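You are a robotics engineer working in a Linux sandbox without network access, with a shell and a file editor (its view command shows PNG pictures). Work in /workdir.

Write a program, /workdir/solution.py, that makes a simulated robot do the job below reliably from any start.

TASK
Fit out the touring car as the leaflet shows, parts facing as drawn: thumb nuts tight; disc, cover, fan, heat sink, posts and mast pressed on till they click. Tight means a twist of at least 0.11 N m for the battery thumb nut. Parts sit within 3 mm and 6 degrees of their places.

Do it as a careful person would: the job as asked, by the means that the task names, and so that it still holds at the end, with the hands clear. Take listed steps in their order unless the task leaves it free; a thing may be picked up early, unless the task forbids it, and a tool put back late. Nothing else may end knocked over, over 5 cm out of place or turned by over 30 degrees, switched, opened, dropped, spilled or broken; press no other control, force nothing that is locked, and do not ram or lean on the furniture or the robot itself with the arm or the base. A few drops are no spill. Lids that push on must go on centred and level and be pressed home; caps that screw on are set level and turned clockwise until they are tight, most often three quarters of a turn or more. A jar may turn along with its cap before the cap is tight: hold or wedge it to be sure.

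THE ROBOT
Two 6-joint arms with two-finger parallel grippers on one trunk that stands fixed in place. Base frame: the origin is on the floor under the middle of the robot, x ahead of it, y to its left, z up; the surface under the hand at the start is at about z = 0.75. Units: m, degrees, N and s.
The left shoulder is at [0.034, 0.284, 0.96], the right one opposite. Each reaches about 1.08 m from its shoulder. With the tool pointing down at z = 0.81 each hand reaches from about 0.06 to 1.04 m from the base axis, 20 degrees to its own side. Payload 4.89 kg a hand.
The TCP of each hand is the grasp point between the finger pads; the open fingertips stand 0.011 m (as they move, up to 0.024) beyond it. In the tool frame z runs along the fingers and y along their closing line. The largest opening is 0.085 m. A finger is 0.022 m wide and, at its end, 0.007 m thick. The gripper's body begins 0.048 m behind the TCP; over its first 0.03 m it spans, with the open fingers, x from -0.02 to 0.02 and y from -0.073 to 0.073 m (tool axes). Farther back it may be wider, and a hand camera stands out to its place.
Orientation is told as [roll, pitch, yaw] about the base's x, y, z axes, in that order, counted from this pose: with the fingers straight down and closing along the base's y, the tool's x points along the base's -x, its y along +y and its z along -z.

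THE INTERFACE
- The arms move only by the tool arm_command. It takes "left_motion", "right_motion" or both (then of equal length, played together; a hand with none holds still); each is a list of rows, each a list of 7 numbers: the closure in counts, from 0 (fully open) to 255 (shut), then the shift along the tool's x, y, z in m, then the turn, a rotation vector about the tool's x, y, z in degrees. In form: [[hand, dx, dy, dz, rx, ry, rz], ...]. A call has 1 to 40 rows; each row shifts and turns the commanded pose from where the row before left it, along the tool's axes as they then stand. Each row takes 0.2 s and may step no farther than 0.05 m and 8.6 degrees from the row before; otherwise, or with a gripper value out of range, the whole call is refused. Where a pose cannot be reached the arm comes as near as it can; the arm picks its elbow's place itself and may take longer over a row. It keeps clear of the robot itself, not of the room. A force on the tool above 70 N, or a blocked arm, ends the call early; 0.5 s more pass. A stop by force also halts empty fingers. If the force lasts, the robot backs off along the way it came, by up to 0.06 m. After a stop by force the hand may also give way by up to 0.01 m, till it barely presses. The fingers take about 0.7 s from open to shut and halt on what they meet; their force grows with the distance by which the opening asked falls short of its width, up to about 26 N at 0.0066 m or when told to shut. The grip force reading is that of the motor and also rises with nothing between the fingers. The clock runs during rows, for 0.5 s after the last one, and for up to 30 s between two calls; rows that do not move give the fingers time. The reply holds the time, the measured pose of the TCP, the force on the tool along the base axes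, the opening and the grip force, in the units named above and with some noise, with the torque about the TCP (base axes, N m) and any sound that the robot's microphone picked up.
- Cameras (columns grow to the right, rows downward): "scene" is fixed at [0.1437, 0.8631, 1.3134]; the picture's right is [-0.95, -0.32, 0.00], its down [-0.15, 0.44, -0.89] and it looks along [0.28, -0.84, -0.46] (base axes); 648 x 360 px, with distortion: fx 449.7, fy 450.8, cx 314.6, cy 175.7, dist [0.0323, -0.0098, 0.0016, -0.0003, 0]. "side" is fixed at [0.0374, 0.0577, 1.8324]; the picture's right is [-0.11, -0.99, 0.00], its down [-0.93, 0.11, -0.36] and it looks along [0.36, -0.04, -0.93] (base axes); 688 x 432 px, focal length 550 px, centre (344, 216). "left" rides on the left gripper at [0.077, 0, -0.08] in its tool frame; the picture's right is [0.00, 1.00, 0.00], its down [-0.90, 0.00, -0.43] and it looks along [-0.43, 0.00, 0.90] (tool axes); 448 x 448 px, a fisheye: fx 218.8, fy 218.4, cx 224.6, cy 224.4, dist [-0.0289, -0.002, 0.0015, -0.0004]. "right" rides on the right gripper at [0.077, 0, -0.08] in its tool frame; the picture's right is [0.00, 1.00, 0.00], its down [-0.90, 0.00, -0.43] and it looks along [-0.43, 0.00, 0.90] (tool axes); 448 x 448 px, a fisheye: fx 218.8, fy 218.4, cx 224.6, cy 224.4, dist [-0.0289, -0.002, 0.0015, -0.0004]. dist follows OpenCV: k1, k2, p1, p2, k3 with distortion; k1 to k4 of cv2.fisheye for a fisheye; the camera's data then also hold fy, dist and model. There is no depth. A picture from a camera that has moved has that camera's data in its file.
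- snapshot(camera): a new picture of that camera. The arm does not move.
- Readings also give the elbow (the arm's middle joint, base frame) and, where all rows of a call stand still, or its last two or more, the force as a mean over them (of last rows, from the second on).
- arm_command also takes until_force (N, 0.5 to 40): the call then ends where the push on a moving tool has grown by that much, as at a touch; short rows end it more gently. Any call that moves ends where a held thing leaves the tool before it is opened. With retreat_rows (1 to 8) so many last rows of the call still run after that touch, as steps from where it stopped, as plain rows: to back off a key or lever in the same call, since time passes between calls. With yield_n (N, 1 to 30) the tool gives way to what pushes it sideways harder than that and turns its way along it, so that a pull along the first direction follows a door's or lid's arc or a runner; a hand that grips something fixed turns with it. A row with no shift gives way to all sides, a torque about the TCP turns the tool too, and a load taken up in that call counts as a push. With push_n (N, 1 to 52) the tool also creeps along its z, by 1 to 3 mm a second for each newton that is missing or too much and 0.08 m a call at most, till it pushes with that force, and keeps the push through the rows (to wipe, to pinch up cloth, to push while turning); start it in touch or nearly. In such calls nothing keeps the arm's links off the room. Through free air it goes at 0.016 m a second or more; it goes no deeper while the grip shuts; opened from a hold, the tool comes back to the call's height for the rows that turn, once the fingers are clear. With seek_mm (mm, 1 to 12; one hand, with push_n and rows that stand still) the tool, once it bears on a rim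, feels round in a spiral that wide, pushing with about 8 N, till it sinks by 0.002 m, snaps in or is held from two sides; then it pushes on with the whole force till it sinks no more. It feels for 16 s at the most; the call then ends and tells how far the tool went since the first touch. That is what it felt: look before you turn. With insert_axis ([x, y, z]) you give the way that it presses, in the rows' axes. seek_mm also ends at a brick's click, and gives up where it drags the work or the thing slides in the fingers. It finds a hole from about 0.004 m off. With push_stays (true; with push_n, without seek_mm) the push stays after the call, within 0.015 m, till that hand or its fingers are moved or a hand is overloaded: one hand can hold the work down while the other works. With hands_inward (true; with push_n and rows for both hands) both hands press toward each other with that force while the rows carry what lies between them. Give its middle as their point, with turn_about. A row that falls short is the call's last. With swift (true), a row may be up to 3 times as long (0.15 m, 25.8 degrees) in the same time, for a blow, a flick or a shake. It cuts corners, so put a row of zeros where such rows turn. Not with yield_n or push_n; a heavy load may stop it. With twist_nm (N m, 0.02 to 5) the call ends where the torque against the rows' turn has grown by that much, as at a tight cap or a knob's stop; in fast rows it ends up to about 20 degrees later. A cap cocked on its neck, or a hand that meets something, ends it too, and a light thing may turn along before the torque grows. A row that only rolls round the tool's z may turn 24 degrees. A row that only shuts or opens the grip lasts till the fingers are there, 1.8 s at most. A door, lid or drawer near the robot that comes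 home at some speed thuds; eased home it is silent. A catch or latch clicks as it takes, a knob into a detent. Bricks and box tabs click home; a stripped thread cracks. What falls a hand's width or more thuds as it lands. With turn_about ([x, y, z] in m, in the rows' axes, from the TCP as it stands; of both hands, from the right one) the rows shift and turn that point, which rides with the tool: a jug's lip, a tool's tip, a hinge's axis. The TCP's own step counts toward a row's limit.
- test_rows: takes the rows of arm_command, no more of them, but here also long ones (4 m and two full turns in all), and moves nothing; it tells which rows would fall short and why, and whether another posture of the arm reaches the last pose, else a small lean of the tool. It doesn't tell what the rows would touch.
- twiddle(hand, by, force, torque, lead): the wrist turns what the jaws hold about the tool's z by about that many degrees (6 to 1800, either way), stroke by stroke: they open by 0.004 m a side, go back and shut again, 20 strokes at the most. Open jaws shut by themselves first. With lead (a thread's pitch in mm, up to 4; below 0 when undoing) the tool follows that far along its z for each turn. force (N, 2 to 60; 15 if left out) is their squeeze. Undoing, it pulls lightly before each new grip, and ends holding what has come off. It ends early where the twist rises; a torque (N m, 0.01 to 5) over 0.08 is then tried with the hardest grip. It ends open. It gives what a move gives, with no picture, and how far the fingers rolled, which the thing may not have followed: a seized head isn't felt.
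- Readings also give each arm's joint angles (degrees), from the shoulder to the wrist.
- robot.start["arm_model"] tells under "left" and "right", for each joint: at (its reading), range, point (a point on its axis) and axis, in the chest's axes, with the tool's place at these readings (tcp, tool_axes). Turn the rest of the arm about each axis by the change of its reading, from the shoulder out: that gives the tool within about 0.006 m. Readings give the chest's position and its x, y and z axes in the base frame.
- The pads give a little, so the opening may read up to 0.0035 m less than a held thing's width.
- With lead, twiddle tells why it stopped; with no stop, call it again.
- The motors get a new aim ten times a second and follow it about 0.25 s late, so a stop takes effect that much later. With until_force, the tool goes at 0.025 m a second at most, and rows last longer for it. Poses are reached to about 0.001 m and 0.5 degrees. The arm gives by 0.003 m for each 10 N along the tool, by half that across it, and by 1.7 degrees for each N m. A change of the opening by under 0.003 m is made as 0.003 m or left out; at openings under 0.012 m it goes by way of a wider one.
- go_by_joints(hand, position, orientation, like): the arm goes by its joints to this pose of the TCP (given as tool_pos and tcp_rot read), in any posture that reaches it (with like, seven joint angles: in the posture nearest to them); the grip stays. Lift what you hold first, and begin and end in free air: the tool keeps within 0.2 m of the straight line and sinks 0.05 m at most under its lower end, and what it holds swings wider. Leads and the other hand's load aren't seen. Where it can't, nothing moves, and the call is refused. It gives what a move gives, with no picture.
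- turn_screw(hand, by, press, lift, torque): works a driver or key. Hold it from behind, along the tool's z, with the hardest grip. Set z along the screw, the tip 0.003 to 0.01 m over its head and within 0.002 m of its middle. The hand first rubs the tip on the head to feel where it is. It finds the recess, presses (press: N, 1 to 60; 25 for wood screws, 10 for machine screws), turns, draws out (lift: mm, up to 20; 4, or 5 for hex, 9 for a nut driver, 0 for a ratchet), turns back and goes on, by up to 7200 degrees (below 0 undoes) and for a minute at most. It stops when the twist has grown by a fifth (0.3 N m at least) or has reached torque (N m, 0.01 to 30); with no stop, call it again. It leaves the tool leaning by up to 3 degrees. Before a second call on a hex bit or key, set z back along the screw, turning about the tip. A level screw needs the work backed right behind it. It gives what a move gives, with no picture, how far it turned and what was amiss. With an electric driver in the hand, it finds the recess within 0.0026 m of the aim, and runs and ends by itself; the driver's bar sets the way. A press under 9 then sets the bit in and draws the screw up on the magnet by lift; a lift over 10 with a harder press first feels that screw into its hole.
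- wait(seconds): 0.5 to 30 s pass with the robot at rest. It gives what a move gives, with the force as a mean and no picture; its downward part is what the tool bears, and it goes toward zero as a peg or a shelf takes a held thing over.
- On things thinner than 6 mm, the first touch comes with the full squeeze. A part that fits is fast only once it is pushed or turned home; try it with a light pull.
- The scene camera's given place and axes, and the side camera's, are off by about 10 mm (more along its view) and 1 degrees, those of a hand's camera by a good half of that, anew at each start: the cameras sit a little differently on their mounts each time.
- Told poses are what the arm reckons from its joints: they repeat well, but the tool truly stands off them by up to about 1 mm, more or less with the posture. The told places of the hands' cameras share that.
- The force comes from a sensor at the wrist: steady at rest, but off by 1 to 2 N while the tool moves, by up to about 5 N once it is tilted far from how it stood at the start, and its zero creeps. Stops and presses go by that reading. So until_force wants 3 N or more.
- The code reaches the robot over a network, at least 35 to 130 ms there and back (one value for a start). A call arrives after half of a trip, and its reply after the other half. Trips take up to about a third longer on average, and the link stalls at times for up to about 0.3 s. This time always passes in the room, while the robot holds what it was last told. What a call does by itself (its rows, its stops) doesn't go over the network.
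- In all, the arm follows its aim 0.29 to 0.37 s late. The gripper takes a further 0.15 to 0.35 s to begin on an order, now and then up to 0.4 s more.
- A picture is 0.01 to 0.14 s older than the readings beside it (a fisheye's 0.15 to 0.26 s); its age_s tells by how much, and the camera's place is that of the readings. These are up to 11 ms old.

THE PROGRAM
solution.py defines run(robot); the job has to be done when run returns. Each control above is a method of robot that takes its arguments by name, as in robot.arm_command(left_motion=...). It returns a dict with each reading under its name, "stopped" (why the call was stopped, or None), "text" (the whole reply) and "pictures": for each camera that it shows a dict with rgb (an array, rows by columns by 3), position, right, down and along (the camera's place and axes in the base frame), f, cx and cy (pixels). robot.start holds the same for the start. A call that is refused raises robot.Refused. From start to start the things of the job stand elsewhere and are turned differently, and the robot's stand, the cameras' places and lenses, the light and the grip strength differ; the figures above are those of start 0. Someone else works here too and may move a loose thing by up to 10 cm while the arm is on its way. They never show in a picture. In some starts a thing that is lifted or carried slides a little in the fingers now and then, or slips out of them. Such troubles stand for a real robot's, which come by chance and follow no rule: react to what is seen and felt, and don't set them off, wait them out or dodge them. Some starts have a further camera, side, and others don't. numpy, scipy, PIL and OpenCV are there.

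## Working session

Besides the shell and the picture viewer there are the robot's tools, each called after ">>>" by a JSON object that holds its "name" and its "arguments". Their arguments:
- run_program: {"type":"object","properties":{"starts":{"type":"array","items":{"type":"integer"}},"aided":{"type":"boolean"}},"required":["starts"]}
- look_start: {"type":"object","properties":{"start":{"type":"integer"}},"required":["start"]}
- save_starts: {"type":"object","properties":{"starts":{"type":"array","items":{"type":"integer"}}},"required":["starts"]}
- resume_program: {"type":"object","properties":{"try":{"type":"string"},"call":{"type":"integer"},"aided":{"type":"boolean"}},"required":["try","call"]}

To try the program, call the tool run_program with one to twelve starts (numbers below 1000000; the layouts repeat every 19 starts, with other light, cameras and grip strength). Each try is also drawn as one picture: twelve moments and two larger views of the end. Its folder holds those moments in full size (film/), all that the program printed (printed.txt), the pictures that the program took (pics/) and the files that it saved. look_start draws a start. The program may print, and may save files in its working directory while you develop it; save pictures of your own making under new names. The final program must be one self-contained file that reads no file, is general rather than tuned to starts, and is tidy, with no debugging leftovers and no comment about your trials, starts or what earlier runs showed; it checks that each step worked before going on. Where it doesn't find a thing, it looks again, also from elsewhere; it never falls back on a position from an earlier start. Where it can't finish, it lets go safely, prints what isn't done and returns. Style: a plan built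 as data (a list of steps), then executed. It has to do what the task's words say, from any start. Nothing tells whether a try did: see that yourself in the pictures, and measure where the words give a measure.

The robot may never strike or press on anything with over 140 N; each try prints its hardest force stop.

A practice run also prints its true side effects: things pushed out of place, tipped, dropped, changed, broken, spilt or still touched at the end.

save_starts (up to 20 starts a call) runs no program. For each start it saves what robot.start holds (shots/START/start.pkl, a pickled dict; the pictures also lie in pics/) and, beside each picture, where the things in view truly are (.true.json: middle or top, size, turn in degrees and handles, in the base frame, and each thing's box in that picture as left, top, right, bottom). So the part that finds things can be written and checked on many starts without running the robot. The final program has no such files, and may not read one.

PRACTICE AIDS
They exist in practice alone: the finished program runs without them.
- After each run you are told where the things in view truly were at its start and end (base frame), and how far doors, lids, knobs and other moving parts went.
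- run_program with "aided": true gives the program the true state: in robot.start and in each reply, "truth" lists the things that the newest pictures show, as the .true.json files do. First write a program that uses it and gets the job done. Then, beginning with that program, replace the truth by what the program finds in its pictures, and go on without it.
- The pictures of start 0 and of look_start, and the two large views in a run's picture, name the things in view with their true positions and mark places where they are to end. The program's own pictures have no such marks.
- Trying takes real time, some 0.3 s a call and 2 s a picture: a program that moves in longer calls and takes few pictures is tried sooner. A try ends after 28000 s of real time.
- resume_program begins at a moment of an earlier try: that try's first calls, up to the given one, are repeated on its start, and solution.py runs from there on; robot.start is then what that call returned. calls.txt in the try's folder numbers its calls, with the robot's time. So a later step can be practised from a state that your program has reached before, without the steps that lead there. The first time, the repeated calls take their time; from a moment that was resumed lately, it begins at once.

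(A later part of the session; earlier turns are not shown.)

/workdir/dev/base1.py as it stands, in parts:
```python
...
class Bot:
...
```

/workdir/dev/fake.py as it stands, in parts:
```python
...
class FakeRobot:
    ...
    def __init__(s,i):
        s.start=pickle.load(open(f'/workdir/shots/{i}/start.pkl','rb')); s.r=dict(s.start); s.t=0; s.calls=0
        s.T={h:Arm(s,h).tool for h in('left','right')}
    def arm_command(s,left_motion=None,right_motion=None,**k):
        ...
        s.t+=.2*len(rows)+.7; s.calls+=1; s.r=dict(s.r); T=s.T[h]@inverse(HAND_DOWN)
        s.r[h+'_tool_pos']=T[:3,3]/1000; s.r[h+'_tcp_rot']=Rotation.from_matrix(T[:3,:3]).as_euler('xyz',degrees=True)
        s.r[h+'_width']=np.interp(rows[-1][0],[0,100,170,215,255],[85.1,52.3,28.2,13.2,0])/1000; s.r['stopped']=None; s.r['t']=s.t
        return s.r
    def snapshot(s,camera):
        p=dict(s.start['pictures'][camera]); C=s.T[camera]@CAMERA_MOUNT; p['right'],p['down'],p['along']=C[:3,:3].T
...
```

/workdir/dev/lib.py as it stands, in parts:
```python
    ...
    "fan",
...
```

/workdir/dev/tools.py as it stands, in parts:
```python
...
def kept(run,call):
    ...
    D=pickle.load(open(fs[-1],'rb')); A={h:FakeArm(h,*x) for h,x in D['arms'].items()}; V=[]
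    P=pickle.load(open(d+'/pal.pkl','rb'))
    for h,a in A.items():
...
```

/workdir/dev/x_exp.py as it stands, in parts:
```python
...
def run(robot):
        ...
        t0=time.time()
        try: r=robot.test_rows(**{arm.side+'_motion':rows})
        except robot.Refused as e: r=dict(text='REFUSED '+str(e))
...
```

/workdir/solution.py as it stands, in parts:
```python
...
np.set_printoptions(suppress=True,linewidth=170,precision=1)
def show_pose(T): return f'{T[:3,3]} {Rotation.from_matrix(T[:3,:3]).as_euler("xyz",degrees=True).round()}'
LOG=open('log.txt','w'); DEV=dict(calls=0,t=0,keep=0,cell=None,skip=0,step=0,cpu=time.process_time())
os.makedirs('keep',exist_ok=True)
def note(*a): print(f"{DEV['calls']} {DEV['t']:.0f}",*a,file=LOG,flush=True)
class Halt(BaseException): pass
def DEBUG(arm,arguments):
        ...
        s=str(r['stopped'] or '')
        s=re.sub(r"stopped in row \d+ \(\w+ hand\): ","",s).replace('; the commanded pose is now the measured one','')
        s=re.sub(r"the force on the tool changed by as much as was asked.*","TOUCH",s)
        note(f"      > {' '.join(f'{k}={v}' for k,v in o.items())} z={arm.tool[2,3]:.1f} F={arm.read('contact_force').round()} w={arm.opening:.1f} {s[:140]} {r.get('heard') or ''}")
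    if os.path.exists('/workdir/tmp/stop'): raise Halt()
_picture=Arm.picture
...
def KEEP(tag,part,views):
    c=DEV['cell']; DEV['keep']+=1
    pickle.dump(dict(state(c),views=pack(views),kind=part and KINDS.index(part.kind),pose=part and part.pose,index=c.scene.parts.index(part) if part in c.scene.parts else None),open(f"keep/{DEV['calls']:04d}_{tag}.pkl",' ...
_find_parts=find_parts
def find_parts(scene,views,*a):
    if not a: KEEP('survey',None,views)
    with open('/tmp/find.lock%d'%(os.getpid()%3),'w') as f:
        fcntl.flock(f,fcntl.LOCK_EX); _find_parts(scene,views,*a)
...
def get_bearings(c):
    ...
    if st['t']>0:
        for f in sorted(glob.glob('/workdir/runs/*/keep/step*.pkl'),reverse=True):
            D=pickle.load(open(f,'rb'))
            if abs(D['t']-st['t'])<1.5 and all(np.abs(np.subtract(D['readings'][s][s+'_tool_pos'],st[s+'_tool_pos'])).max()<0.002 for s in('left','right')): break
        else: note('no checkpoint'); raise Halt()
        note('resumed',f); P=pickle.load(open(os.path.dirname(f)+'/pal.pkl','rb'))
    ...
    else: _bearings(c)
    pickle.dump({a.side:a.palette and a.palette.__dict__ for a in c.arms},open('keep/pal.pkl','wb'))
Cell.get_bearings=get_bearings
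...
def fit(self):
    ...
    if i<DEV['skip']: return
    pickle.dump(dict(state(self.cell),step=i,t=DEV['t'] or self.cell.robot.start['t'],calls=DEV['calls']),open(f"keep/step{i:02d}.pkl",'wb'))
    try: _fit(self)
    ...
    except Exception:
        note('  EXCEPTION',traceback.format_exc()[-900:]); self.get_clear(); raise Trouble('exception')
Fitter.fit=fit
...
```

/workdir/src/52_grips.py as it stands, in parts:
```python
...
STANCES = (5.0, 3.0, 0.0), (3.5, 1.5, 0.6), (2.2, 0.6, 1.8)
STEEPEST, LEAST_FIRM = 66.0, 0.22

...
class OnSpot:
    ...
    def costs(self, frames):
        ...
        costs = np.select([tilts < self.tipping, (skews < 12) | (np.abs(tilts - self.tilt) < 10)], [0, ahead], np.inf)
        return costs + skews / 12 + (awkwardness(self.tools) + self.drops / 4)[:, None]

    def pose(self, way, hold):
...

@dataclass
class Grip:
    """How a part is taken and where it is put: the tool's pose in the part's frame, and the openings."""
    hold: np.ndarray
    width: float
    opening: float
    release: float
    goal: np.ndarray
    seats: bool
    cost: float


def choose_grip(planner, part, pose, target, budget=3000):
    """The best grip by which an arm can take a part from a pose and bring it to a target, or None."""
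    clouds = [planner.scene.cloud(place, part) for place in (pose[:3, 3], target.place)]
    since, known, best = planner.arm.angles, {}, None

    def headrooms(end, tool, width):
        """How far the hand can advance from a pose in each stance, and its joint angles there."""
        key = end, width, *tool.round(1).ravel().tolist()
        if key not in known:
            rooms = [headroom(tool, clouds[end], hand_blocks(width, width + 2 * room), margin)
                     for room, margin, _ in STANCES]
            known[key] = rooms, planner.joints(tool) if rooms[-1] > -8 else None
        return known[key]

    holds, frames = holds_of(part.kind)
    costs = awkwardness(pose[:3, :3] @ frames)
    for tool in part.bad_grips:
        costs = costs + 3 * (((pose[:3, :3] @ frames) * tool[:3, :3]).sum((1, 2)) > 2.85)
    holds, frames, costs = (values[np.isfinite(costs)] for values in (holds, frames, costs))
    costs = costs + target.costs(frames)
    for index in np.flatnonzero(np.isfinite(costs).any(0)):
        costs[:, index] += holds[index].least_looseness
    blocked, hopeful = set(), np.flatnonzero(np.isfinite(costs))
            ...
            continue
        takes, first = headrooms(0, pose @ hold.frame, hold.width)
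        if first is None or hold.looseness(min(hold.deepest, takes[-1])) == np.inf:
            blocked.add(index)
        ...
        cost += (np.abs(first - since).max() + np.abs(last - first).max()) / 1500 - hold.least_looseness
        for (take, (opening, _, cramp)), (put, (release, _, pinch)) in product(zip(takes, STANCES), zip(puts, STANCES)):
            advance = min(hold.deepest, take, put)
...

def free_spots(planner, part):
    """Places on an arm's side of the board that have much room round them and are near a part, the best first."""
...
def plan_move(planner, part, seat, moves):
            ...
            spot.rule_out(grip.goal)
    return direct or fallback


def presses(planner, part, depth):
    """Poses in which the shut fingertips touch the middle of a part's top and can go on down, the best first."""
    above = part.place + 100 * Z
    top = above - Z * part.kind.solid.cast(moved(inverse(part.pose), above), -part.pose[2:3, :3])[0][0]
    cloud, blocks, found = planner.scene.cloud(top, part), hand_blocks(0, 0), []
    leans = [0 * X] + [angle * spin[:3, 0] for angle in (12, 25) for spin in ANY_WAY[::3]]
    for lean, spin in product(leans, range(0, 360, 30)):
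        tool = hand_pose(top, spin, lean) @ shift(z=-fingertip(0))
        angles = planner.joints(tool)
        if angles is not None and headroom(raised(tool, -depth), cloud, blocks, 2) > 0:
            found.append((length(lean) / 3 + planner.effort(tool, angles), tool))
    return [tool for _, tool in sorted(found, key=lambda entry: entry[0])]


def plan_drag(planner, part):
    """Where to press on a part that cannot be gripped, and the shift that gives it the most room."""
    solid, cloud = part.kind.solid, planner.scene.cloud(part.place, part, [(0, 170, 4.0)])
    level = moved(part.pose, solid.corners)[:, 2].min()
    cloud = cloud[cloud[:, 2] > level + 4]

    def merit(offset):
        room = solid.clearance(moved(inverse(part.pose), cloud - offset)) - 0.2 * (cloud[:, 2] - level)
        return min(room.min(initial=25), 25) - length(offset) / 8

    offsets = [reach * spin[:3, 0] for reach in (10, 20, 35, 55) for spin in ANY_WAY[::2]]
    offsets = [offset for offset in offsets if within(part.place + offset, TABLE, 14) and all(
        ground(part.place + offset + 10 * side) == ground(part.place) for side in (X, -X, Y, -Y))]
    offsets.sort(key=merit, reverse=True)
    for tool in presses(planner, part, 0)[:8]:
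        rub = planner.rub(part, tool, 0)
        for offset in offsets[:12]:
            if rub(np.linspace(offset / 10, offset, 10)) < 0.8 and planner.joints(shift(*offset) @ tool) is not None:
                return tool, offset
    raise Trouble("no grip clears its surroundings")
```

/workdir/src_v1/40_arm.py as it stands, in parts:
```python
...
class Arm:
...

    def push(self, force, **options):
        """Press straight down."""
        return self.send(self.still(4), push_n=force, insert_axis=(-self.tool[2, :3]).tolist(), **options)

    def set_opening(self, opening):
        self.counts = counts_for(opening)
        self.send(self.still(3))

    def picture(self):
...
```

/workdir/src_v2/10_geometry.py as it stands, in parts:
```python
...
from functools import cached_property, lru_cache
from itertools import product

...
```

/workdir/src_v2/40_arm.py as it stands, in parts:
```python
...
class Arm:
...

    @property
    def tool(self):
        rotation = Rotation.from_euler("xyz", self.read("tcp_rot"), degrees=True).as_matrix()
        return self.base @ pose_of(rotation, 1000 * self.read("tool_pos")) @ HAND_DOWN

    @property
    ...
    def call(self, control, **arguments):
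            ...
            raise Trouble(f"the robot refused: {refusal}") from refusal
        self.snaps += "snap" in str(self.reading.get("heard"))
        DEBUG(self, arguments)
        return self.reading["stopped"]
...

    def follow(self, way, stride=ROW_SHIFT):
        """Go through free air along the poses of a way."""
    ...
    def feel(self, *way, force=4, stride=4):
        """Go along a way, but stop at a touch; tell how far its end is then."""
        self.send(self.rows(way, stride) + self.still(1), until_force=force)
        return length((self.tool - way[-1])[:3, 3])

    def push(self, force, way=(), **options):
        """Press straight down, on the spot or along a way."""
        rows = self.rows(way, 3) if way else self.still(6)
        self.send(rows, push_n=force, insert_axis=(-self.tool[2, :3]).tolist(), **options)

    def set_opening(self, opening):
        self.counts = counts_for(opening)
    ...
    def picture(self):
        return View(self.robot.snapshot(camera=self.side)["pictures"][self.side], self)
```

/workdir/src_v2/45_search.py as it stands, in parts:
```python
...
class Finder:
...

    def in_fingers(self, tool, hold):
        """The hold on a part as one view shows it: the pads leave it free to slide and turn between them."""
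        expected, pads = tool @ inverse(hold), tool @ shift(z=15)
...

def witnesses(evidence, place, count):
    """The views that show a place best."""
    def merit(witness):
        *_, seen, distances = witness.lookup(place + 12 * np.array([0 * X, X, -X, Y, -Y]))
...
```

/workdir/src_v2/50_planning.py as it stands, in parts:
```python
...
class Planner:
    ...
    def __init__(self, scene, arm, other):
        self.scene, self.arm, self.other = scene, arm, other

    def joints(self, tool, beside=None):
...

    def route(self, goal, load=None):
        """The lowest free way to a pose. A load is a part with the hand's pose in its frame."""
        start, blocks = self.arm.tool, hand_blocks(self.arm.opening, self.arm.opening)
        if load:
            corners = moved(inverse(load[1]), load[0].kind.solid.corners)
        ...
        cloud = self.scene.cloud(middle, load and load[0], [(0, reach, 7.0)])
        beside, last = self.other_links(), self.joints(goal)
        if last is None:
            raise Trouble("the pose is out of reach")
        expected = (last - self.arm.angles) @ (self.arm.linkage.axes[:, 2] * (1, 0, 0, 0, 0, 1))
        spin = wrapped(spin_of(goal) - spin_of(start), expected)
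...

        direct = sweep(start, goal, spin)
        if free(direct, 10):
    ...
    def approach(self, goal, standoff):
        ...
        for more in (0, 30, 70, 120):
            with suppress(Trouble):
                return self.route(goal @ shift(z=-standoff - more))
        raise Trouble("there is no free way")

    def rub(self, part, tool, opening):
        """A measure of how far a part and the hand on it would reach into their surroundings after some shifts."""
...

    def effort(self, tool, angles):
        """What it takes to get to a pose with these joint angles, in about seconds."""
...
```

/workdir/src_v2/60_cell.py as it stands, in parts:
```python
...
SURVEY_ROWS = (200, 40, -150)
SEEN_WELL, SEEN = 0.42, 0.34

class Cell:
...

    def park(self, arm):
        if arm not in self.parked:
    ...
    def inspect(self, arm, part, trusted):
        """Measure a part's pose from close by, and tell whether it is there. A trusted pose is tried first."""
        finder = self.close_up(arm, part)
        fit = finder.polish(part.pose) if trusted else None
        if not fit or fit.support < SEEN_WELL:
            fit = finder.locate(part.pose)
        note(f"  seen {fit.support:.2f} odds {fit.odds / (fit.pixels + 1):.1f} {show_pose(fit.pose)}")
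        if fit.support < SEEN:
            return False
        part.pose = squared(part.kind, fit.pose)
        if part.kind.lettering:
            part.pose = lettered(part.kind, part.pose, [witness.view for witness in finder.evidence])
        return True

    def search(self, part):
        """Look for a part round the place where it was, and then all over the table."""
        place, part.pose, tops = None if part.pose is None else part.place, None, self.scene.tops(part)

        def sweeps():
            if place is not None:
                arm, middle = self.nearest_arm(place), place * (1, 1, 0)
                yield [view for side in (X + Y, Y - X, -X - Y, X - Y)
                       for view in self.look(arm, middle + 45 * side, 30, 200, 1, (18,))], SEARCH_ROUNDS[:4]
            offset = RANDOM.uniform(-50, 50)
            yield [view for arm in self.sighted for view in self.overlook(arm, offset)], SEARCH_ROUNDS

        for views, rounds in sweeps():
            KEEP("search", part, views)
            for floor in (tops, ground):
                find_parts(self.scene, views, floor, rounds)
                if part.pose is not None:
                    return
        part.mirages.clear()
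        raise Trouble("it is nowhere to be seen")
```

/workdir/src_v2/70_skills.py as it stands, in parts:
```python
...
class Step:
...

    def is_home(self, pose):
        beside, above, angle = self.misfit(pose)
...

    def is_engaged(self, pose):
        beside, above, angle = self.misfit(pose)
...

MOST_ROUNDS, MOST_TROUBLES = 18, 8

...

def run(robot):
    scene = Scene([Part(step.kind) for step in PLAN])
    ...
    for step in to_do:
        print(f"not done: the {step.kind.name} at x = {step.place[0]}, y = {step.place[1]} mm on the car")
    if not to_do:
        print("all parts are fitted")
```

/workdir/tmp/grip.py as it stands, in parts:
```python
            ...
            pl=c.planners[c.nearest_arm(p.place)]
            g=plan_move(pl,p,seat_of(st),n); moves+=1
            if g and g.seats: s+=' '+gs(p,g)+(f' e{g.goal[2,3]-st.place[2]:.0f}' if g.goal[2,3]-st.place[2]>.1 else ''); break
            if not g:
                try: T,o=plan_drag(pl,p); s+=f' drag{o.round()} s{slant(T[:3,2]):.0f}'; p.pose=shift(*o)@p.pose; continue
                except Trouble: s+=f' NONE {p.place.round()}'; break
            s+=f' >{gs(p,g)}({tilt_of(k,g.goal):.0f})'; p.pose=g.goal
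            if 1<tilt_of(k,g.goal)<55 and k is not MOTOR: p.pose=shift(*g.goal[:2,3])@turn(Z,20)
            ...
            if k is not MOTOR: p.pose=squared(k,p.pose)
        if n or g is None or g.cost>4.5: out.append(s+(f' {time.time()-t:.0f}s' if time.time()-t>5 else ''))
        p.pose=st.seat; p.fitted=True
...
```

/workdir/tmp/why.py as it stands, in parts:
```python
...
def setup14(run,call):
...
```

```bash
cd /workdir && rm -rf src_v3 && cp -r src src_v3 && python3 - <<'E'
import re
def sub(f,a,b):
    s=open('src/'+f).read(); assert s.count(a)==1,(f,a[:60],s.count(a)); open('src/'+f,'w').write(s.replace(a,b))
def cut(f,a,b,new=''):
    s=open('src/'+f).read(); i=s.index(a); j=s.index(b,i) if b else len(s); open('src/'+f,'w').write(s[:i]+new+s[j:])
# arm
sub('40_arm.py','''        self.snaps += "snap" in str(self.reading.get("heard"))
''','''        heard = str(self.reading.get("heard"))
        self.snaps += ("snap" in heard) - ("pop" in heard)
''')
cut('40_arm.py','    def push(self','    def set_opening','''    def push(self, force, **options):
        """Press straight down, and then take the spring out of the arm."""
        if not self.send(self.still(6), push_n=force, insert_axis=(-self.tool[2, :3]).tolist(), **options):
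            give = 0.165 * (1 + self.tool[2, 2] ** 2) * self.read("contact_force")[2]
            if give > 0.7:
                self.feel(raised(self.tool, give), force=1, stride=2)

''')
sub('40_arm.py','''    def follow(self, way''','''    def can_follow(self, way):
        """Whether the robot finds all of a way within this arm's reach."""
        poses = [self.tool] + way[::-int(np.ceil(len(way) / ROW_COUNT))][::-1]
        rows = [[self.counts, *(twist[:3] / 1000).tolist(), *twist[3:].tolist()]
                for twist in map(twist_between, poses, poses[1:])]
        try:
            return "fall short" not in self.robot.test_rows(**{f"{self.side}_motion": rows})["text"]
        except self.robot.Refused:
            return True

    def follow(self, way''')
# planning
sub('50_planning.py','''        self.scene, self.arm, self.other = scene, arm, other
''','''        self.scene, self.arm, self.other, self.barred = scene, arm, other, []
''')
cut('50_planning.py','    def route(self','        if load:','''    def route(self, goal, opening=None, load=None, before=()):
        """The lowest free way to a pose, after another way. A load is a part with the hand's pose in its frame."""
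        start, opening = before[-1] if before else self.arm.tool, self.arm.opening if opening is None else opening
        blocks = hand_blocks(opening, opening)
''')
sub('50_planning.py','''        beside, last = self.other_links(), self.joints(goal)
        if last is None:
            raise Trouble("the pose is out of reach")
        expected = (last - self.arm.angles) @''','''        beside, first, last = self.other_links(), self.joints(start) if before else self.arm.angles, self.joints(goal)
        if first is None or last is None:
            raise Trouble("the pose is out of reach")
        expected = (last - first) @''')
cut('50_planning.py','        direct = sweep(start, goal, spin)','    def rub(','''        def ways():
            direct = sweep(start, goal, spin)
            if free(direct, 10):
                yield direct
            for margin, (rise, inward) in product((10, 1), DETOURS):
                height = min(start[2, 3], goal[2, 3]) + rise
                up, over = (shift(0, inward * (end[1, 3] < 60), max(height - end[2, 3], 0)) @ end
                            for end in (start, goal))
                legs = sweep(start, up, 0), sweep(up, over, spin), sweep(over, goal, 0)
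                if free(legs[2], margin) and free(legs[0], margin) and free(legs[1], 10):
                    yield sum(legs if margin > 1 else [leg + leg[-1:] * 2 for leg in legs], [])

        for way in islice(ways(), 0, 16, 3):
            if self.arm.can_follow([*before, *way]):
                return way
        raise Trouble("there is no free way")

    def approach(self, goal, opening, standoff):
        """A free way to a pose from which the hand can advance straight to a goal."""
        for more in (0, 30, 70, 120):
            with suppress(Trouble):
                way = self.route(goal @ shift(z=-standoff - more), opening)
                if self.arm.can_follow(way + [goal]):
                    return way
        raise Trouble("there is no free way")

''')
cut('50_planning.py','    def rub(','    def effort(','''    def way_out(self, part, tool, opening):
        """Where to lift a part that has just been gripped: straight up, unless something stands over it."""
        solid, cloud, blocks = part.kind.solid, self.scene.cloud(part.place, part), hand_blocks(opening, opening)
        near = cloud[length(cloud - part.place) < solid.radius + 70]

        def rub(offset):
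            points = moved(inverse(part.pose), near - offset)
            return max(-solid.clearance(points[length(points) < solid.radius + 2]).min(initial=0),
                       min(-headroom(shift(*offset) @ tool, cloud, blocks, 0.3), 5))

        most = rub(0 * Z) + 0.8
        slopes = [unit(spin[:3, 0] + rise * Z) for rise, spin in product((1.5, 0.5, 0.08), ANY_WAY[::2])]
        for end in [20 * Z, -30 * tool[:3, 2]] + [reach * slope for reach in (20, 45) for slope in slopes]:
            if all(rub(offset) < most for offset in [*np.linspace(end / 8, end, 8), *(end + np.outer(range(6, 70, 6), Z))]):
                return shift(*end) @ tool
        return raised(tool, 20)

''')
sub('10_geometry.py','from itertools import product','from itertools import islice, product')
# grips
cut('52_grips.py','@dataclass\nclass Grip','    holds, frames = holds_of(part.kind)','''@dataclass
class Grip:
    """How a part is moved: the tool's pose as it takes it and in the part's frame, the openings, and the goal."""
    take: np.ndarray
    hold: np.ndarray
    width: float
    opening: float
    release: float
    goal: np.ndarray
    seats: bool
    cost: float

    @property
    def put(self):
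        return self.goal @ self.hold


def choose_grip(planner, part, pose, target, skew=0, budget=3000):
    """The best grip that takes a part from a pose to a target, or None. Skewed fingers turn it as they shut."""
    clouds = [planner.scene.cloud(place, part) for place in (pose[:3, 3], target.place)]
    since, known, best, slack = planner.arm.angles, {}, None, 24 * abs(np.sin(np.radians(skew)))

    def headrooms(end, tool, width):
        """How far the hand can advance from a pose in each stance, and its joint angles there."""
        key = end, width, *tool.round(1).ravel().tolist()
        if key not in known:
            rooms = [headroom(tool, clouds[end], hand_blocks(width, width + 2 * room + slack * (not end)), margin)
                     for room, margin, _ in STANCES]
            barred = any(length((tool - other)[:3, 3]) < 35 and angle_between(tool, other) < 10
                         for other in planner.barred)
            known[key] = rooms, planner.joints(tool) if rooms[-1] > -12 and not barred else None
        return known[key]

''')
sub('52_grips.py','''        takes, first = headrooms(0, pose @ hold.frame, hold.width)
''','''        tips = shift(*moved(pose @ hold.frame, fingertip(hold.width) * Z))
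        start = tips @ turn(Z, skew) @ inverse(tips) @ pose @ hold.frame
        takes, first = headrooms(0, start, hold.width)
''')
cut('52_grips.py','        for (take, (opening, _, cramp))','def free_spots','''        for (take, (room, _, cramp)), (put, (release, _, pinch)) in product(zip(takes, STANCES), zip(puts, STANCES)):
            advance = min(hold.deepest, take, put)
            total = cost + cramp + pinch + hold.looseness(advance) + slack / 5
            if total < (best.cost if best else np.inf):
                openings = (max(hold.width + more, LEAST_OPENING) for more in (2 * room + slack, 2 * release))
                best = Grip(start @ shift(z=advance), hold.frame @ shift(z=advance), hold.width, *openings,
                            goal, isinstance(target, OnSeat), total)
    return best


''')
sub('52_grips.py','STEEPEST, LEAST_FIRM = 66.0, 0.22','STEEPEST, LEAST_FIRM, LEAST_OPENING = 66.0, 0.22, 12.5\nSKEWS = 8, -8, 15, -15, 22, -22')
cut('52_grips.py','    return direct or fallback',None,'''    return direct or fallback


def plan_rescue(planner, part):
    """A skewed grip that brings a part out of a corner into the open, or None."""
    spot = OnSpot(planner, part, part.pose, free_spots(planner, part)[0])
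    grips = [choose_grip(planner, part, part.pose, spot, skew) for skew in SKEWS]
    return min(filter(None, grips), key=lambda grip: grip.cost, default=None)


def standoff_for(part, grip):
    """How far back from a grip the fingertips are clear of the part."""
    depth = fingertip(grip.width) - moved(inverse(grip.hold), part.kind.solid.corners)[:, 2].min()
    return min(depth, 40) + 12


def rehearse(planner, part, grip):
    """Whether the arm has ways to a grip and on to its goal. An end that it cannot get to is barred."""
    end = grip.take
    with suppress(Trouble):
        way = planner.approach(grip.take, grip.opening, standoff_for(part, grip))
        out = planner.way_out(part, grip.take, grip.width)
        way += [grip.take, out, raised(out, 25)]
        if planner.joints(way[-1]) is not None and planner.arm.can_follow(way):
            end = grip.put
            way += planner.route(raised(grip.put, HOVER), grip.width, (part, grip.hold), way)
            if planner.arm.can_follow(way + [grip.put]):
                return True
    planner.barred.append(end)
    note("  barred", "take" if end is grip.take else "put", show_pose(end))
    return False


def find_grip(planner, part, seat, moves):
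    """The best grip for the next move of a part that the arm can carry out, or None."""
    planner.barred.clear()
    for _ in range(12):
        grip = plan_move(planner, part, seat, moves) or plan_rescue(planner, part)
        if grip is None or rehearse(planner, part, grip):
            return grip
    return None


def presses(planner, part, depth):
    """Poses in which the shut fingertips touch the middle of a part's top and can go on down, the best first."""
    above = part.place + 100 * Z
    top = above - Z * part.kind.solid.cast(moved(inverse(part.pose), above), -part.pose[2:3, :3])[0][0]
    cloud, blocks, found = planner.scene.cloud(top, part), hand_blocks(0, 0), []
    leans = [0 * X] + [angle * spin[:3, 0] for angle in (12, 25) for spin in ANY_WAY[::3]]
    for lean, spin in product(leans, range(0, 360, 30)):
        tool = hand_pose(top, spin, lean) @ shift(z=-fingertip(0))
        angles = planner.joints(tool)
        if angles is not None and headroom(raised(tool, -depth), cloud, blocks, 2) > 0:
            found.append((length(lean) / 3 + planner.effort(tool, angles), tool))
    return [tool for _, tool in sorted(found, key=lambda entry: entry[0])]


''')
sub('52_grips.py','SKEWS = 8, -8, 15, -15, 22, -22','SKEWS = 8, -8, 15, -15, 22, -22\nHOVER = 42.0')
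# search
cut('45_search.py','\n    def in_fingers','\n\ndef witnesses')
# cell
cut('60_cell.py','        fit = finder.polish(part.pose) if trusted','        note(f"  seen','''        fit = finder.locate(part.pose)
        if trusted:
            near = finder.polish(part.pose, (1.2, 0.8, 0.8), doubt=(1, 1, 1, 2, 2, 2))
            note(f"  near {near.support:.2f} {near.score:.0f} free {fit.support:.2f} {fit.score:.0f}")
            if near.support > SEEN and (near.score > fit.score - 30 or overlaps(part.kind, fit.pose, finder.things)):
                fit = near
''')
sub('60_cell.py','A trusted pose is tried first.','A trusted pose is favoured.')
sub('60_cell.py','SEEN_WELL, SEEN = 0.42, 0.34','SEEN = 0.34')
cut('60_cell.py','    def search(self',None,'''    def search(self, part):
        """Look for a part round the place where it was, keeping clear of that, and then all over the table."""
        last, tops = part.pose, self.scene.tops(part)

        def sweeps():
            if last is not None:
                arm, middle = self.nearest_arm(last[:3, 3]), last[:3, 3] * (1, 1, 0)
                yield [view for side in (X + Y, Y - X, -X - Y, X - Y)
                       for view in self.look(arm, middle + 45 * side, 30, 200, 1, (18,))], SEARCH_ROUNDS[:4]
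            offset = RANDOM.uniform(-50, 50)
            yield [view for arm in self.sighted for view in self.overlook(arm, offset)], SEARCH_ROUNDS

        for views, rounds in sweeps():
            KEEP("search", part, views)
            part.pose = None
            for floor in (tops, ground):
                find_parts(self.scene, views, floor, rounds)
                if part.pose is not None:
                    return
            part.pose = last
        part.mirages.clear()
        raise Trouble("it is nowhere to be seen")


''')
sub('60_cell.py','''    def park(self, arm):''','''    @property
    def snaps(self):
        return sum(arm.snaps for arm in self.arms)

    def park(self, arm):''')
# skills
cut('70_skills.py','    def is_home(self','    def is_engaged','''    def is_home(self, pose, leeway=1.0):
        beside, above, angle = np.divide(self.misfit(pose), leeway)
        return beside < 2.5 and abs(above) < 2.2 and angle < (4 if self.kind.lettering else 5.5)

''')
cut('70_skills.py','MOST_ROUNDS, MOST','def run(robot)','''MOST_ROUNDS, MOST_TROUBLES = 18, 7


class Fitter:
    """Takes one part to its seat: looks at it, does what its pose calls for, and looks again."""

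    def __init__(self, cell, step, part):
        self.cell, self.step, self.part, self.snaps = cell, step, part, cell.snaps
        self.arm = self.planner = self.next_arm = None
        self.on_car = self.fast = self.tried_to_fasten = False
        self.moves = self.seatings = 0

    @property
    def clicked(self):
        return self.step.joint is CLICKED and self.cell.snaps > self.snaps

    def fit(self):
        """Go on till the part is fitted, and tell whether it came to that."""
        troubles = 0
        for _ in range(MOST_ROUNDS):
            try:
                if self.clicked or self.advance():
                    return True
            except Exception as trouble:
                print(f"{self.part.kind.name}: {trouble}")
                note("  TROUBLE", trouble, "" if isinstance(trouble, Trouble) else traceback.format_exc()[-700:])
                self.get_clear()
                troubles += 1
                if troubles == MOST_TROUBLES:
                    break
        return self.clicked

    def advance(self):
        """Look at the part and do the next thing for it; tell whether it is fitted."""
        step, part = self.step, self.part
        self.find()
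        note("  misfit %.1f %.1f %.1f" % step.misfit(part.pose), "fast" if self.fast else "")
        if step.is_home(part.pose, 1 + 0.15 * max(self.seatings - 1, 0)) and (self.fast or step.joint is LAID):
            return True
        if step.is_engaged(part.pose) and not self.tried_to_fasten and (step.joint is not LAID or step.early):
            self.screw() if step.joint is SCREWED else self.press()
            self.tried_to_fasten = True
        else:
            self.move()
        return False

    def find(self):
        """Measure the part's pose, after a search if it is not where it was."""
        part = self.part
        for _ in range(3):
            if part.pose is not None:
                self.arm = self.next_arm or self.cell.nearest_arm(part.place)
                self.planner = self.cell.planners[self.arm]
                if self.cell.inspect(self.arm, part, self.on_car):
                    part.mirages.clear()
                    return
                part.mirages.append(part.place)
            self.on_car, self.next_arm = False, None
            self.cell.search(part)
        raise Trouble("it cannot be made out")

    def swap_arms(self, reason):
        """Leave the next try to the other arm."""
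        self.next_arm = self.planner.other if self.planner.other in self.cell.sighted else None
        raise Trouble(reason)

    def move(self):
        """Carry the part to its seat, or to a place that is better to take it from."""
        arm, step, part = self.arm, self.step, self.part
        heights = step.joint.resting + np.linspace(0, step.early, 3 if step.early else 1)
        grip = find_grip(self.planner, part, OnSeat(part.kind, step.seat, heights), self.moves)
        if grip is None:
            self.swap_arms(f"the {arm.side} hand has no room to grip it")
        note(f"  grip {self.arm.side} seats={grip.seats} c{grip.cost:.1f} {slant(grip.take[:3, 2]):.0f}/"
             f"{slant(grip.put[:3, 2]):.0f} w{grip.width:.0f}+{grip.opening - grip.width:.0f}/{grip.release - grip.width:.0f} to {show_pose(grip.goal)}")
        self.on_car, self.next_arm = False, None
        part.bad_grips.append(grip.take)
        self.take(grip)
        try:
            self.insert(grip) if grip.seats else self.set_down(grip, grip.goal)
        except Trouble:
            if self.holds(grip):
                self.set_down(grip, grip.take @ inverse(grip.hold))
                self.let_go(grip.opening)
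            else:
                part.pose = arm.tool @ inverse(grip.hold)
                part.pose[2, 3] = self.cell.scene.tops(part)(part.place) + 8
            raise
        part.bad_grips.pop()
        self.moves += 1
        self.let_go(grip.release)

    def holds(self, grip):
        squash = 15 if self.part.kind is FOAM else 3.6
        return -squash < self.arm.opening - grip.width < 3 and self.arm.opening > 1

    def reach(self, tools, opening, standoff):
        """Bring the empty hand to where it can advance straight to the first of some poses that it can get to."""
        self.cell.set_opening(self.arm, opening)
        for tool in tools[:6]:
            try:
                way = self.planner.approach(tool, opening, standoff)
            except Trouble:
                continue
            self.arm.follow(way + [way[-1], tool @ shift(z=-standoff)])
            return tool
        return self.swap_arms(f"the {self.arm.side} hand cannot get to it")

    def back_off(self, distance=28):
        tool = self.arm.tool @ shift(z=-distance)
        self.arm.follow([tool, tool, raised(tool, 30)], 8)

    def let_go(self, opening):
        self.arm.set_opening(opening)
        self.back_off()

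    def take(self, grip):
        """Grip the part and lift it, gently enough to leave the car where it is."""
        arm, step, part = self.arm, self.step, self.part
        self.reach([grip.take], grip.opening, standoff_for(part, grip))
        left = arm.feel(grip.take, force=6)
        if left > 3:
            self.back_off()
            raise Trouble("the fingers met something on their way to it")
        arm.set_opening(0)
        note(f"  took: left {left:.1f} width {arm.opening:.1f}/{grip.width:.1f} {arm.read('contact_force')}")
        if not self.holds(grip):
            self.let_go(grip.opening)
            raise Trouble("the fingers did not close on it")
        x, _, z, _, angle, _ = twist_between(grip.take, arm.tool)
        correction = shift(x, 0, z) @ turn(Y, angle)
        grip.take, grip.hold = grip.take @ correction, grip.hold @ correction
        KEEP_HAND(self, grip, "A")
        out, engaged = self.planner.way_out(part, arm.tool, arm.opening), step.is_engaged(part.pose)
        stuck = engaged and step.joint is not LAID and arm.feel(raised(arm.tool, 4), force=4, stride=0.5) > 2
        if stuck or arm.feel(out, force=7, stride=2.5) > 6 and self.holds(grip):
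            self.on_car, self.tried_to_fasten = engaged, False
            self.fast |= stuck and step.joint is CLICKED and step.is_home(part.pose)
            self.let_go(grip.opening)
            raise Trouble("it did not come free")
        self.fast = False

    def carry(self, grip, pose):
        """Bring the held part to a pose in free air."""
        arm = self.arm
        arm.follow([raised(arm.tool, 25)], 12)
        if self.holds(grip):
            arm.follow(self.planner.route(pose @ grip.hold, load=(self.part, grip.hold)))
        if not self.holds(grip):
            raise Trouble("it slipped out of the fingers")
        KEEP_HAND(self, grip, "B")

    def set_down(self, grip, pose):
        self.carry(grip, raised(pose, HOVER))
        left = self.arm.feel(pose @ grip.hold, force=3)
        note(f"  down: left {left:.1f}")
        self.part.pose = self.arm.tool @ inverse(grip.hold)

    def insert(self, grip):
        """Lower the held part into its seat by touch, and press it till it clicks if it is to."""
        arm, step, joint = self.arm, self.step, self.step.joint
        seat = placed(grip.goal, step.place)
        early = grip.goal[2, 3] - step.place[2] - joint.resting

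        def height():
            return (arm.tool @ inverse(grip.hold))[2, 3] - step.place[2]

        def is_in():
            return self.clicked or self.holds(grip) and height() < joint.highest + early

        self.carry(grip, raised(seat, max(HOVER, step.entry + 20)))
        for reach in (3, 6):
            arm.feel(raised(seat, step.entry + 4) @ grip.hold)
            arm.feel(raised(grip.put, -0.5 if early else -2), stride=2)
            note(f"  at {(arm.tool @ inverse(grip.hold))[:3, 3] - step.place}")
            if self.holds(grip) and not is_in():
                arm.push(joint.force, seek_mm=reach)
                note(f"  at {(arm.tool @ inverse(grip.hold))[:3, 3] - step.place}")
            if is_in():
                break
            arm.feel(raised(arm.tool, max(step.entry + 8 - height(), 4)), force=7, stride=2)
            if not self.holds(grip):
                raise Trouble("it slipped out of the fingers")
        else:
            raise Trouble("it did not go in")
        if joint is CLICKED and not early and not self.clicked:
            arm.push(joint.force + 3)
        if early and not self.clicked and height() < early - 2:
            arm.feel(raised(arm.tool, early - height()))
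        self.part.pose = raised(seat, joint.resting)
        self.on_car, self.next_arm, self.tried_to_fasten = True, arm, False
        self.seatings += 1

    def press(self):
        """Press the part home with the shut fingertips."""
        arm, step, part = self.arm, self.step, self.part
        tool = self.reach(presses(self.planner, part, max(step.misfit(part.pose)[1], 0) + 1), 0, 10)
        if arm.feel(raised(tool, -step.early - 4), stride=2) > 1.5:
            arm.push(CLICK_FORCE if step.joint is CLICKED else 6)
        note(f"  pressed {(arm.tool - tool)[:3, 3]}")
        part.pose, self.on_car = placed(part.pose, step.place), True
        self.back_off(12)

    def screw(self):
        """Turn a nut that sits on its stud till it is tight."""
        arm, step, part = self.arm, self.step, self.part
        tip = np.array([*step.place[:2], max(part.place[2], step.place[2]) - 3 + fingertip(16)])
        postures = [(tool, self.planner.joints(tool)) for tool in (hand_pose(tip, spin) for spin in range(0, 360, 15))]
        postures = sorted((entry for entry in postures if entry[1] is not None), key=lambda entry: abs(entry[1][-1] + 80))
        tool = self.reach([tool for tool, _ in postures], 24, 20)
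        if arm.feel(tool) < 3:
            for _ in range(4):
                stopped = arm.twiddle(1080, NUT_TORQUE, NUT_PITCH)
                note(f"  twiddled {(arm.tool - tool)[:3, 3]} {stopped}")
                if stopped or arm.tool[2, 3] - fingertip(16) < step.place[2] - 5.5:
                    self.fast = "torque asked for" in str(stopped)
                    break
        if self.fast:
            part.pose, self.on_car = placed(part.pose, step.place), True
        self.let_go(24)

    def get_clear(self):
        """Set down what the hand may hold, and lift it off the work."""
        arm = self.arm
        if arm and arm not in self.cell.parked:
            with suppress(Trouble):
                if arm.counts == counts_for(0) and arm.opening > 1:
                    arm.feel(raised(arm.tool, -150), force=3)
                    self.let_go(min(max(arm.opening + 8, LEAST_OPENING), WIDE_OPEN))
                arm.feel(raised(arm.tool, max(120 - arm.tool[2, 3], 5)), force=7)


''')
sub('70_skills.py','''            with suppress(Trouble):
                Fitter(cell, step, part).fit()
                part.fitted = True
                to_do.remove(step)
    except Trouble as trouble:''','''            if Fitter(cell, step, part).fit():
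                part.fitted = True
                to_do.remove(step)
    except Exception as trouble:''')
E
cat > dev/x_dev.py <<'E'
import pickle, time, traceback, os, glob, re, fcntl, builtins
KINDS = (MOTOR, CONTROLLER, RECEIVER, SERVO, HEAT_SINK, FAN, COVER, DISC, FOAM, TRANSPONDER, BATTERY, PLATE, STRAP, MAST, NUT, POST)
np.set_printoptions(suppress=True,linewidth=170,precision=1)
def show_pose(T): return f'{T[:3,3]} {Rotation.from_matrix(T[:3,:3]).as_euler("xyz",degrees=True).round()}'
LOG=open('log.txt','w'); DEV=dict(calls=0,t=0,keep=0,cell=None,skip=0,step=0,cpu=time.process_time(),truth=None)
CFG=dict(cap=3100,hand=1); exec(open('/workdir/tmp/cfg.py').read(),CFG)
os.makedirs('keep',exist_ok=True)
def note(*a): builtins.print(f"{DEV['calls']} {DEV['t']:.0f}",*a,file=LOG,flush=True)
def print(*a):
    if str(a[0]).startswith(('not done','all parts')): note('RESULT',*a)
class Halt(BaseException): pass
def DEBUG(arm,arguments):
    r=arm.reading; DEV['t']=r['t']
    o={k:v for k,v in arguments.items() if 'motion' not in k and k not in('insert_axis','hand')}
    if r['stopped'] or r.get('heard') or 'push_n' in o or o.get('until_force')==1:
        s=str(r['stopped'] or '')
        s=re.sub(r"stopped in row \d+ \(\w+ hand\): ","",s).replace('; the commanded pose is now the measured one','')
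        s=re.sub(r"the force on the tool changed by as much as was asked.*","TOUCH",s)
        note(f"      > {' '.join(f'{k}={v}' for k,v in o.items())} z={arm.tool[2,3]:.1f} F={arm.read('contact_force').round()} w={arm.opening:.1f} {s[:140]} {r.get('heard') or ''}")
    if os.path.exists('/workdir/tmp/stop') or r['t']>CFG['cap']: raise Halt()
class Counting:
    def __init__(s,robot): s._r=robot; s.start=robot.start; s.Refused=robot.Refused
    def __getattr__(s,n):
        f=getattr(s._r,n)
        def g(**k):
            DEV['calls']+=1; r=f(**k)
            if n=='snapshot': DEV['truth']=r.get('truth')
            if n=='test_rows' and 'fall short' in r['text']: note('      test:',r['text'][-150:-50])
            return r
        return g
def pack(views): return [{**{k:x for k,x in v.__dict__.items() if k in('told','opening','focal','centre','bend')},'png':cv2.imencode('.png',v.rgb)[1],'side':v.arm.side} for v in views]
def state(c): return dict(arms={a.side:(a.base,a.mount) for a in c.arms},leaflet=c.scene.leaflet,parts=[(KINDS.index(p.kind),p.pose) for p in c.scene.parts],sighted=[a.side for a in c.sighted],parked=[a.side for a in c.parked],counts={a.side:a.counts for a in c.arms},readings={a.side:{k:v for k,v in a.reading.items() if k.startswith(a.side)} for a in c.arms})
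def KEEP(tag,part,views,**more):
    c=DEV['cell']; DEV['keep']+=1
    pickle.dump(dict(state(c),views=pack(views),truth=DEV['truth'],kind=part and KINDS.index(part.kind),pose=part and part.pose,index=c.scene.parts.index(part) if part in c.scene.parts else None,**more),open(f"keep/{DEV['calls']:04d}_{tag}.pkl",'wb'))
def KEEP_HAND(f,grip,tag):
    if CFG['hand']:
        v=f.arm.picture(); KEEP('hand'+tag,Part(f.part.kind,f.arm.tool@inverse(grip.hold)),[v],hold=grip.hold,width=grip.width)
_find_parts=find_parts
def find_parts(scene,views,*a):
    if not a: KEEP('survey',None,views)
    with open('/tmp/find.lock%d'%(os.getpid()%3),'w') as f:
        fcntl.flock(f,fcntl.LOCK_EX); _find_parts(scene,views,*a)
_bearings=Cell.get_bearings
def get_bearings(c):
    DEV['cell']=c; st=c.robot.start
    if st['t']>0:
        for f in sorted(glob.glob('/workdir/runs/*/keep/step*.pkl'),reverse=True):
            D=pickle.load(open(f,'rb'))
            if abs(D['t']-st['t'])<1.5 and all(np.abs(np.subtract(D['readings'][s][s+'_tool_pos'],st[s+'_tool_pos'])).max()<0.002 for s in('left','right')): break
        else: note('no checkpoint'); raise Halt()
        note('resumed',f); P=pickle.load(open(os.path.dirname(f)+'/pal.pkl','rb'))
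        for a in c.arms:
            a.base,a.mount=D['arms'][a.side]; a.counts=D['counts'][a.side]
            if P[a.side]: a.palette=Palette.__new__(Palette); a.palette.__dict__.update(P[a.side])
        c.sighted=[a for a in c.arms if a.side in D['sighted']]; c.parked={a for a in c.arms if a.side in D['parked']}
        c.scene.leaflet=D['leaflet']; DEV['skip']=D['step']; DEV['calls']=D['calls']
        for p,(k,T) in zip(c.scene.parts,D['parts']): p.pose=T
    else:
        try: _bearings(c)
        except Exception: note('EXCEPTION',traceback.format_exc()[-900:]); raise
    pickle.dump({a.side:a.palette and a.palette.__dict__ for a in c.arms},open('keep/pal.pkl','wb'))
Cell.get_bearings=get_bearings
_fit=Fitter.fit
def fit(self):
    i=PLAN.index(self.step)
    if i<DEV['skip']: return True
    if i>CFG.get('last',99): raise Halt()
    pickle.dump(dict(state(self.cell),step=i,t=DEV['t'] or self.cell.robot.start['t'],calls=DEV['calls']),open(f"keep/step{i:02d}.pkl",'wb'))
    ok=_fit(self)
    if not ok: note('  GAVE UP')
    return ok
Fitter.fit=fit
_run=run
def run(robot):
    pickle.dump({k:v for k,v in robot.start.items()},open('keep/start.pkl','wb'))
    try: _run(Counting(robot))
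    except Halt: note('halted')
    except Exception: note('EXCEPTION',traceback.format_exc()[-1200:])
    note('end cpu',round(time.process_time()-DEV['cpu']))
E
echo "cap=3100; hand=1" > tmp/cfg.py
python3 - <<'E'
s=open('/workdir/dev/fake.py').read()
s=s.replace("s.start=pickle.load(open(f'/workdir/shots/{i}/start.pkl','rb'))","s.start=pickle.load(open(f'/workdir/shots/{i}/start.pkl' if isinstance(i,int) else f'/workdir/runs/{i.replace(\"_\",\"_start\")}/keep/start.pkl','rb'))")
s=s.replace("    def snapshot(s","    def test_rows(s,**k): return dict(text='every row is in reach')\n    def snapshot(s")
open('/workdir/dev/fake.py','w').write(s)
s=open('/workdir/tmp/grip.py').read()
s=s.replace("g=plan_move(pl,p,seat_of(st),n)","g=find_grip(pl,p,seat_of(st),n); s+='B'*len(pl.barred)")
s=s.replace("""            if not g:
                try: T,o=plan_drag(pl,p); s+=f' drag{o.round()} s{slant(T[:3,2]):.0f}'; p.pose=shift(*o)@p.pose; continue
                except Trouble: s+=f' NONE {p.place.round()}'; break
""","""            if not g: s+=f' NONE {p.place.round()}'; break
""").replace("if n or g is None or g.cost>4.5","if n or g is None or g.cost>4.5 or 'B' in s")
s=s.replace("    return c\n","    for a in c.arms[::-1]: c.park(a)\n    return c\n",1)
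open('/workdir/tmp/grip.py','w').write(s)
E
./all2 tmp/grip.py "17 1 3 9" "16 14 12 18" 2>&1 | cut -c1-900
```

```text
17 61s 25m rece(0) >c0.4 0/0 w30+10/10(0) c0.7 0/0 w22+10/10 | serv(92) >c34.0 2/0 w40+7/10(90) >c2.3 45/45 w40+10/10(0) c0.2 0/0 w20+10/10 | cove(1) >c5.4 14/15 w37+19/10(0) c0.2 0/0 w29+10/10 19s | batt(10)BB c0.9 5/15 w47+10/10 | thum(88) >c5.1 2/60 w16+10/10(30) c0.8 0/0 w16+10/10 e5 7s | post(88) c6.0 43/45 w13+7/10 e4 | post(89) c6.4 44/45 w13+7/10 e4 | post(90) c5.7 60/30 w7+7/10 | post(93) c6.3 64/30 w13+7/7 e4 5s
1 39s 24m spee(1) >c0.7 1/0 w34+7/10(0) c0.7 0/0 w32+10/10 | rece(48) >c1.4 18/30 w22+10/10(0) c0.7 0/0 w22+10/10 | fan(90) >c3.8 45/30 w25+10/10(15) c0.8 0/0 w25+10/10 | post(90) >c30.1 0/0 w7+10/10(90) c7.9 30/60 w13+4/7 e4 8s | post(89) c7.2 29/60 w13+7/7 e4 | post(89) c4.7 59/30 w13+7/10 | post(89) c7.5 29/60 w13+7/4 e4
3 40s 16m rece(180) >c17.0 30/60 w22+10/10(90) >c3.1 30/45 w22+10/10(15) c0.7 0/0 w22+10/10 5s | foam(42) c5.4 42/0 w36+7/10 e5 | post(90) c6.9 30/60 w13+7/7 e4 | post(89) c5.0 59/30 w13+7/10 e2 | post(89) >c31.6 1/0 w46+7/10(90) >c7.2 45/45 w13+4/7(0) c0.6 0/0 w7+10/10 13s | post(90) c6.5 60/30 w7+7/10
9 35s 23m moto(85) >c3.7 55/30 w60+10/10(0) c0.9 0/0 w60+10/10 | spee(89) >c4.2 14/45 w34+10/10(30) c0.7 0/0 w32+10/10 | foam(90) >c7.0 0/45 w18+10/10(45) c2.2 0/0 w36+10/10 e10 | post(89) c6.4 44/45 w13+7/10 e4 | post(89) c7.7 44/45 w13+7/4 e4
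16 66s 23m spee(88)B >c3.2 28/45 w34+10/10(15) c0.7 0/0 w32+10/10 6s | cove(1) >c4.5 14/15 w37+4/10(0) c0.2 0/0 w29+10/10 | foam(0)BBBBBBBBBBBB NONE [135. 130.   9.] 24s | tran(2) >c0.5 2/0 w17+10/10(0) c1.2 0/0 w24+10/10 | batt(9)BB c1.1 8/15 w47+10/10 | bump(1) c4.9 1/0 w27+7/7 e4 | post(89) c8.0 29/60 w13+4/7 e4 | post(87) c5.7 57/30 w13+4/10 e4 | post(89) c7.5 29/60 w13+4/7 e4 | post(90) c8.4 30/60 w13+4/4 e4
14 63s 25m moto(112) >c7.7 22/60 w60+10/10(30) c1.4 30/0 w60+10/10 | rece(1) >c0.1 1/0 w30+10/10(0) c0.7 0/0 w22+10/10 | disc(179) >c38.2 1/0 w20+10/10(180) >c21.2 60/30 w20+4/10(90) c8.0 30/60 w20+4/4 14s | foam(37)BBBBB >c5.6 64/60 w36+7/10(0) c2.3 0/0 w36+10/10 e10 19s | post(89) c5.8 44/45 w13+7/10 e4 | post(89) c8.0 29/60 w13+4/7 e4 | post(89) c7.7 44/45 w13+7/4 e4
12 53s 27m moto(155) >c16.4 5/60 w60+10/10(90) >c7.3 0/60 w60+10/10(30) c1.5 30/0 w60+10/10 | rece(1)B >c1.0 1/0 w30+10/10(0) c0.7 0/0 w22+10/10 | serv(88) >c2.1 28/60 w40+10/10(0) c0.1 0/0 w20+10/10 | fan(89) >c3.9 14/60 w25+10/10(15) c0.8 0/0 w25+10/10 | bump(123) >c11.3 36/45 w3+10/10(45) c0.5 0/0 w7+10/10 | post(89) c6.4 44/45 w13+7/10 e4 6s | post(90) c6.0 45/45 w13+7/10 e4 | post(89) >c28.6 1/0 w13+10/10(90) c9.5 45/45 w13+7/7 e4 9s | post(89) c5.7 59/30 w7+7/10
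18 33s 23m serv(97) >c29.1 7/0 w40+10/10(90) >c3.1 30/45 w40+10/10(15) c0.1 0/0 w20+10/10 | disc(86) c7.6 26/60 w20+4/4 | foam(0) >c6.1 15/15 w36+4/10(0) c2.3 0/0 w36+10/10 e10 5s | post(88) c5.6 43/45 w13+7/10 e4 | post(89) c5.5 44/45 w13+7/10 e4
```

```bash
cd /workdir && cat > tmp/t4.py <<'E'
from grip import *
def dbg(r,kind):
    c=setup(r)
    for st in PLAN:
        P=[p for p in c.scene.parts if p.kind is st.kind and not p.fitted]
        if not P: continue
        p=min(P,key=lambda p:length(p.place-st.place))
        if st.kind is kind: break
        p.pose=st.seat; p.fitted=True
    pl=c.planners[c.nearest_arm(p.place)]; c.call_up(pl.arm); c.look(pl.arm,p.place,p.kind.solid.radius,95+.6*p.kind.solid.radius,3,(15,45),p)
    g=plan_move(pl,p,seat_of(st),0); print(r,kind.name,show_pose(p.pose),g.seats,gs(p,g),'take',show_pose(g.take))
    try: way=pl.approach(g.take,g.opening,standoff_for(p,g)); print(' approach ok',len(way))
    except Trouble as e: print(' approach',e); return
    out=pl.way_out(p,g.take,g.width); print(' out',(out-g.take)[:3,3],pl.joints(raised(out,25)),pl.joints(g.put))
    way+=[g.take,out,raised(out,25)]
    load=(p,g.hold); corners=moved(inverse(g.hold),p.kind.solid.corners); low,high=corners.min(0),corners.max(0)
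    B=np.vstack([hand_blocks(g.width,g.width),(low[0], high[0], 0, max(-low[1], high[1]), high[2], 0)])
    for name,T in (('start',way[-1]),('goal',raised(g.put,HOVER))):
        cl=c.scene.cloud(T[:3,3],p,[(0,330,7.0)])
        print(' ',name,[[round(float(headroom(raised(T,z),cl,b,1)),1) for z in (0,20,40,80)] for b in (B[:-1],B[-1:])],[pl.joints(raised(T,z),pl.other_links()) is not None for z in (0,20,40,80,160)])
    try: pl.route(raised(g.put,HOVER),g.width,load,way); print(' route ok')
    except Trouble as e: print(' route',e)
for a in sys.argv[1:]:
    r,k=a.split(':'); dbg(int(r),globals()[k])
E
./all2 tmp/t4.py "16:FOAM 17:BATTERY 12:RECEIVER" "14:FOAM 16:CONTROLLER 16:BATTERY" 2>&1 | cut -c1-300
```

```text
16 foam bumper [134.67 130.45   8.96] rot [ 0.23 -0.18 33.84] True c3.1 0/0 w36+10/10 take [129.09 138.64  31.02] rot [179.82  -0.23 123.84]
 approach ok 13
 out [15.49  8.94  8.94] [  8.45  14.48 124.98 139.15  89.98  42.27] [  1.92  26.14 106.08 132.21  90.     1.9 ]
  start [[40.9, 60.9, 80.9, 120.9], [-22.7, -2.7, 17.3, 57.3]] [True, True, True, True, True]
  goal [[42.8, 62.7, 82.7, 122.7], [20.0, 39.9, 59.9, 99.9]] [True, True, True, True, True]
 route there is no free way
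17 battery [-447.36   96.3     4.96] rot [  -1.11    9.73 -172.28] True c0.3 10/0 w47+10/10 take [-450.41   95.53   23.18] rot [-178.89   -9.73    7.72]
 approach there is no free way
12 receiver [ 126.15 -145.79   -7.88] rot [ 0.09  0.75 11.13] False c0.9 15/15 w30+10/10 take [ 127.07 -149.07   12.41] rot [-179.22  -15.09  100.92]
 approach there is no free way
14 foam bumper [108.74 214.05   3.87] rot [ 2.95 37.14 94.94] False c5.1 54/45 w36+7/10 take [100.11 227.35  22.36] rot [134.44 -32.27  33.51]
 approach ok 25
 out [ 0.  0. 20.] [ 58.25  27.38 113.79 107.38 134.63   2.23] [ 10.12  45.35  78.9   81.08 103.86 -14.28]
  start [[86.6, 94.6, 124.8, 193.9], [-32.9, -3.5, 33.6, 102.7]] [True, True, True, True, True]
  goal [[70.5, 86.0, 117.5, 182.8], [-35.1, -6.3, 21.4, 75.8]] [True, True, True, True, True]
 route there is no free way
16 speed controller [  4.24 235.35  -0.12] rot [ 87.91   0.2  162.78] False c3.1 43/30 w34+10/10 take [  7.44 245.82  11.93] rot [-179.72  -42.91 -107.41]
 approach there is no free way
16 battery [-447.41   41.78    5.91] rot [   4.19    8.5  -157.25] True c0.4 9/0 w47+10/10 take [-450.44   41.98   24.15] rot [175.81  -8.5   22.75]
 approach there is no free way
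```

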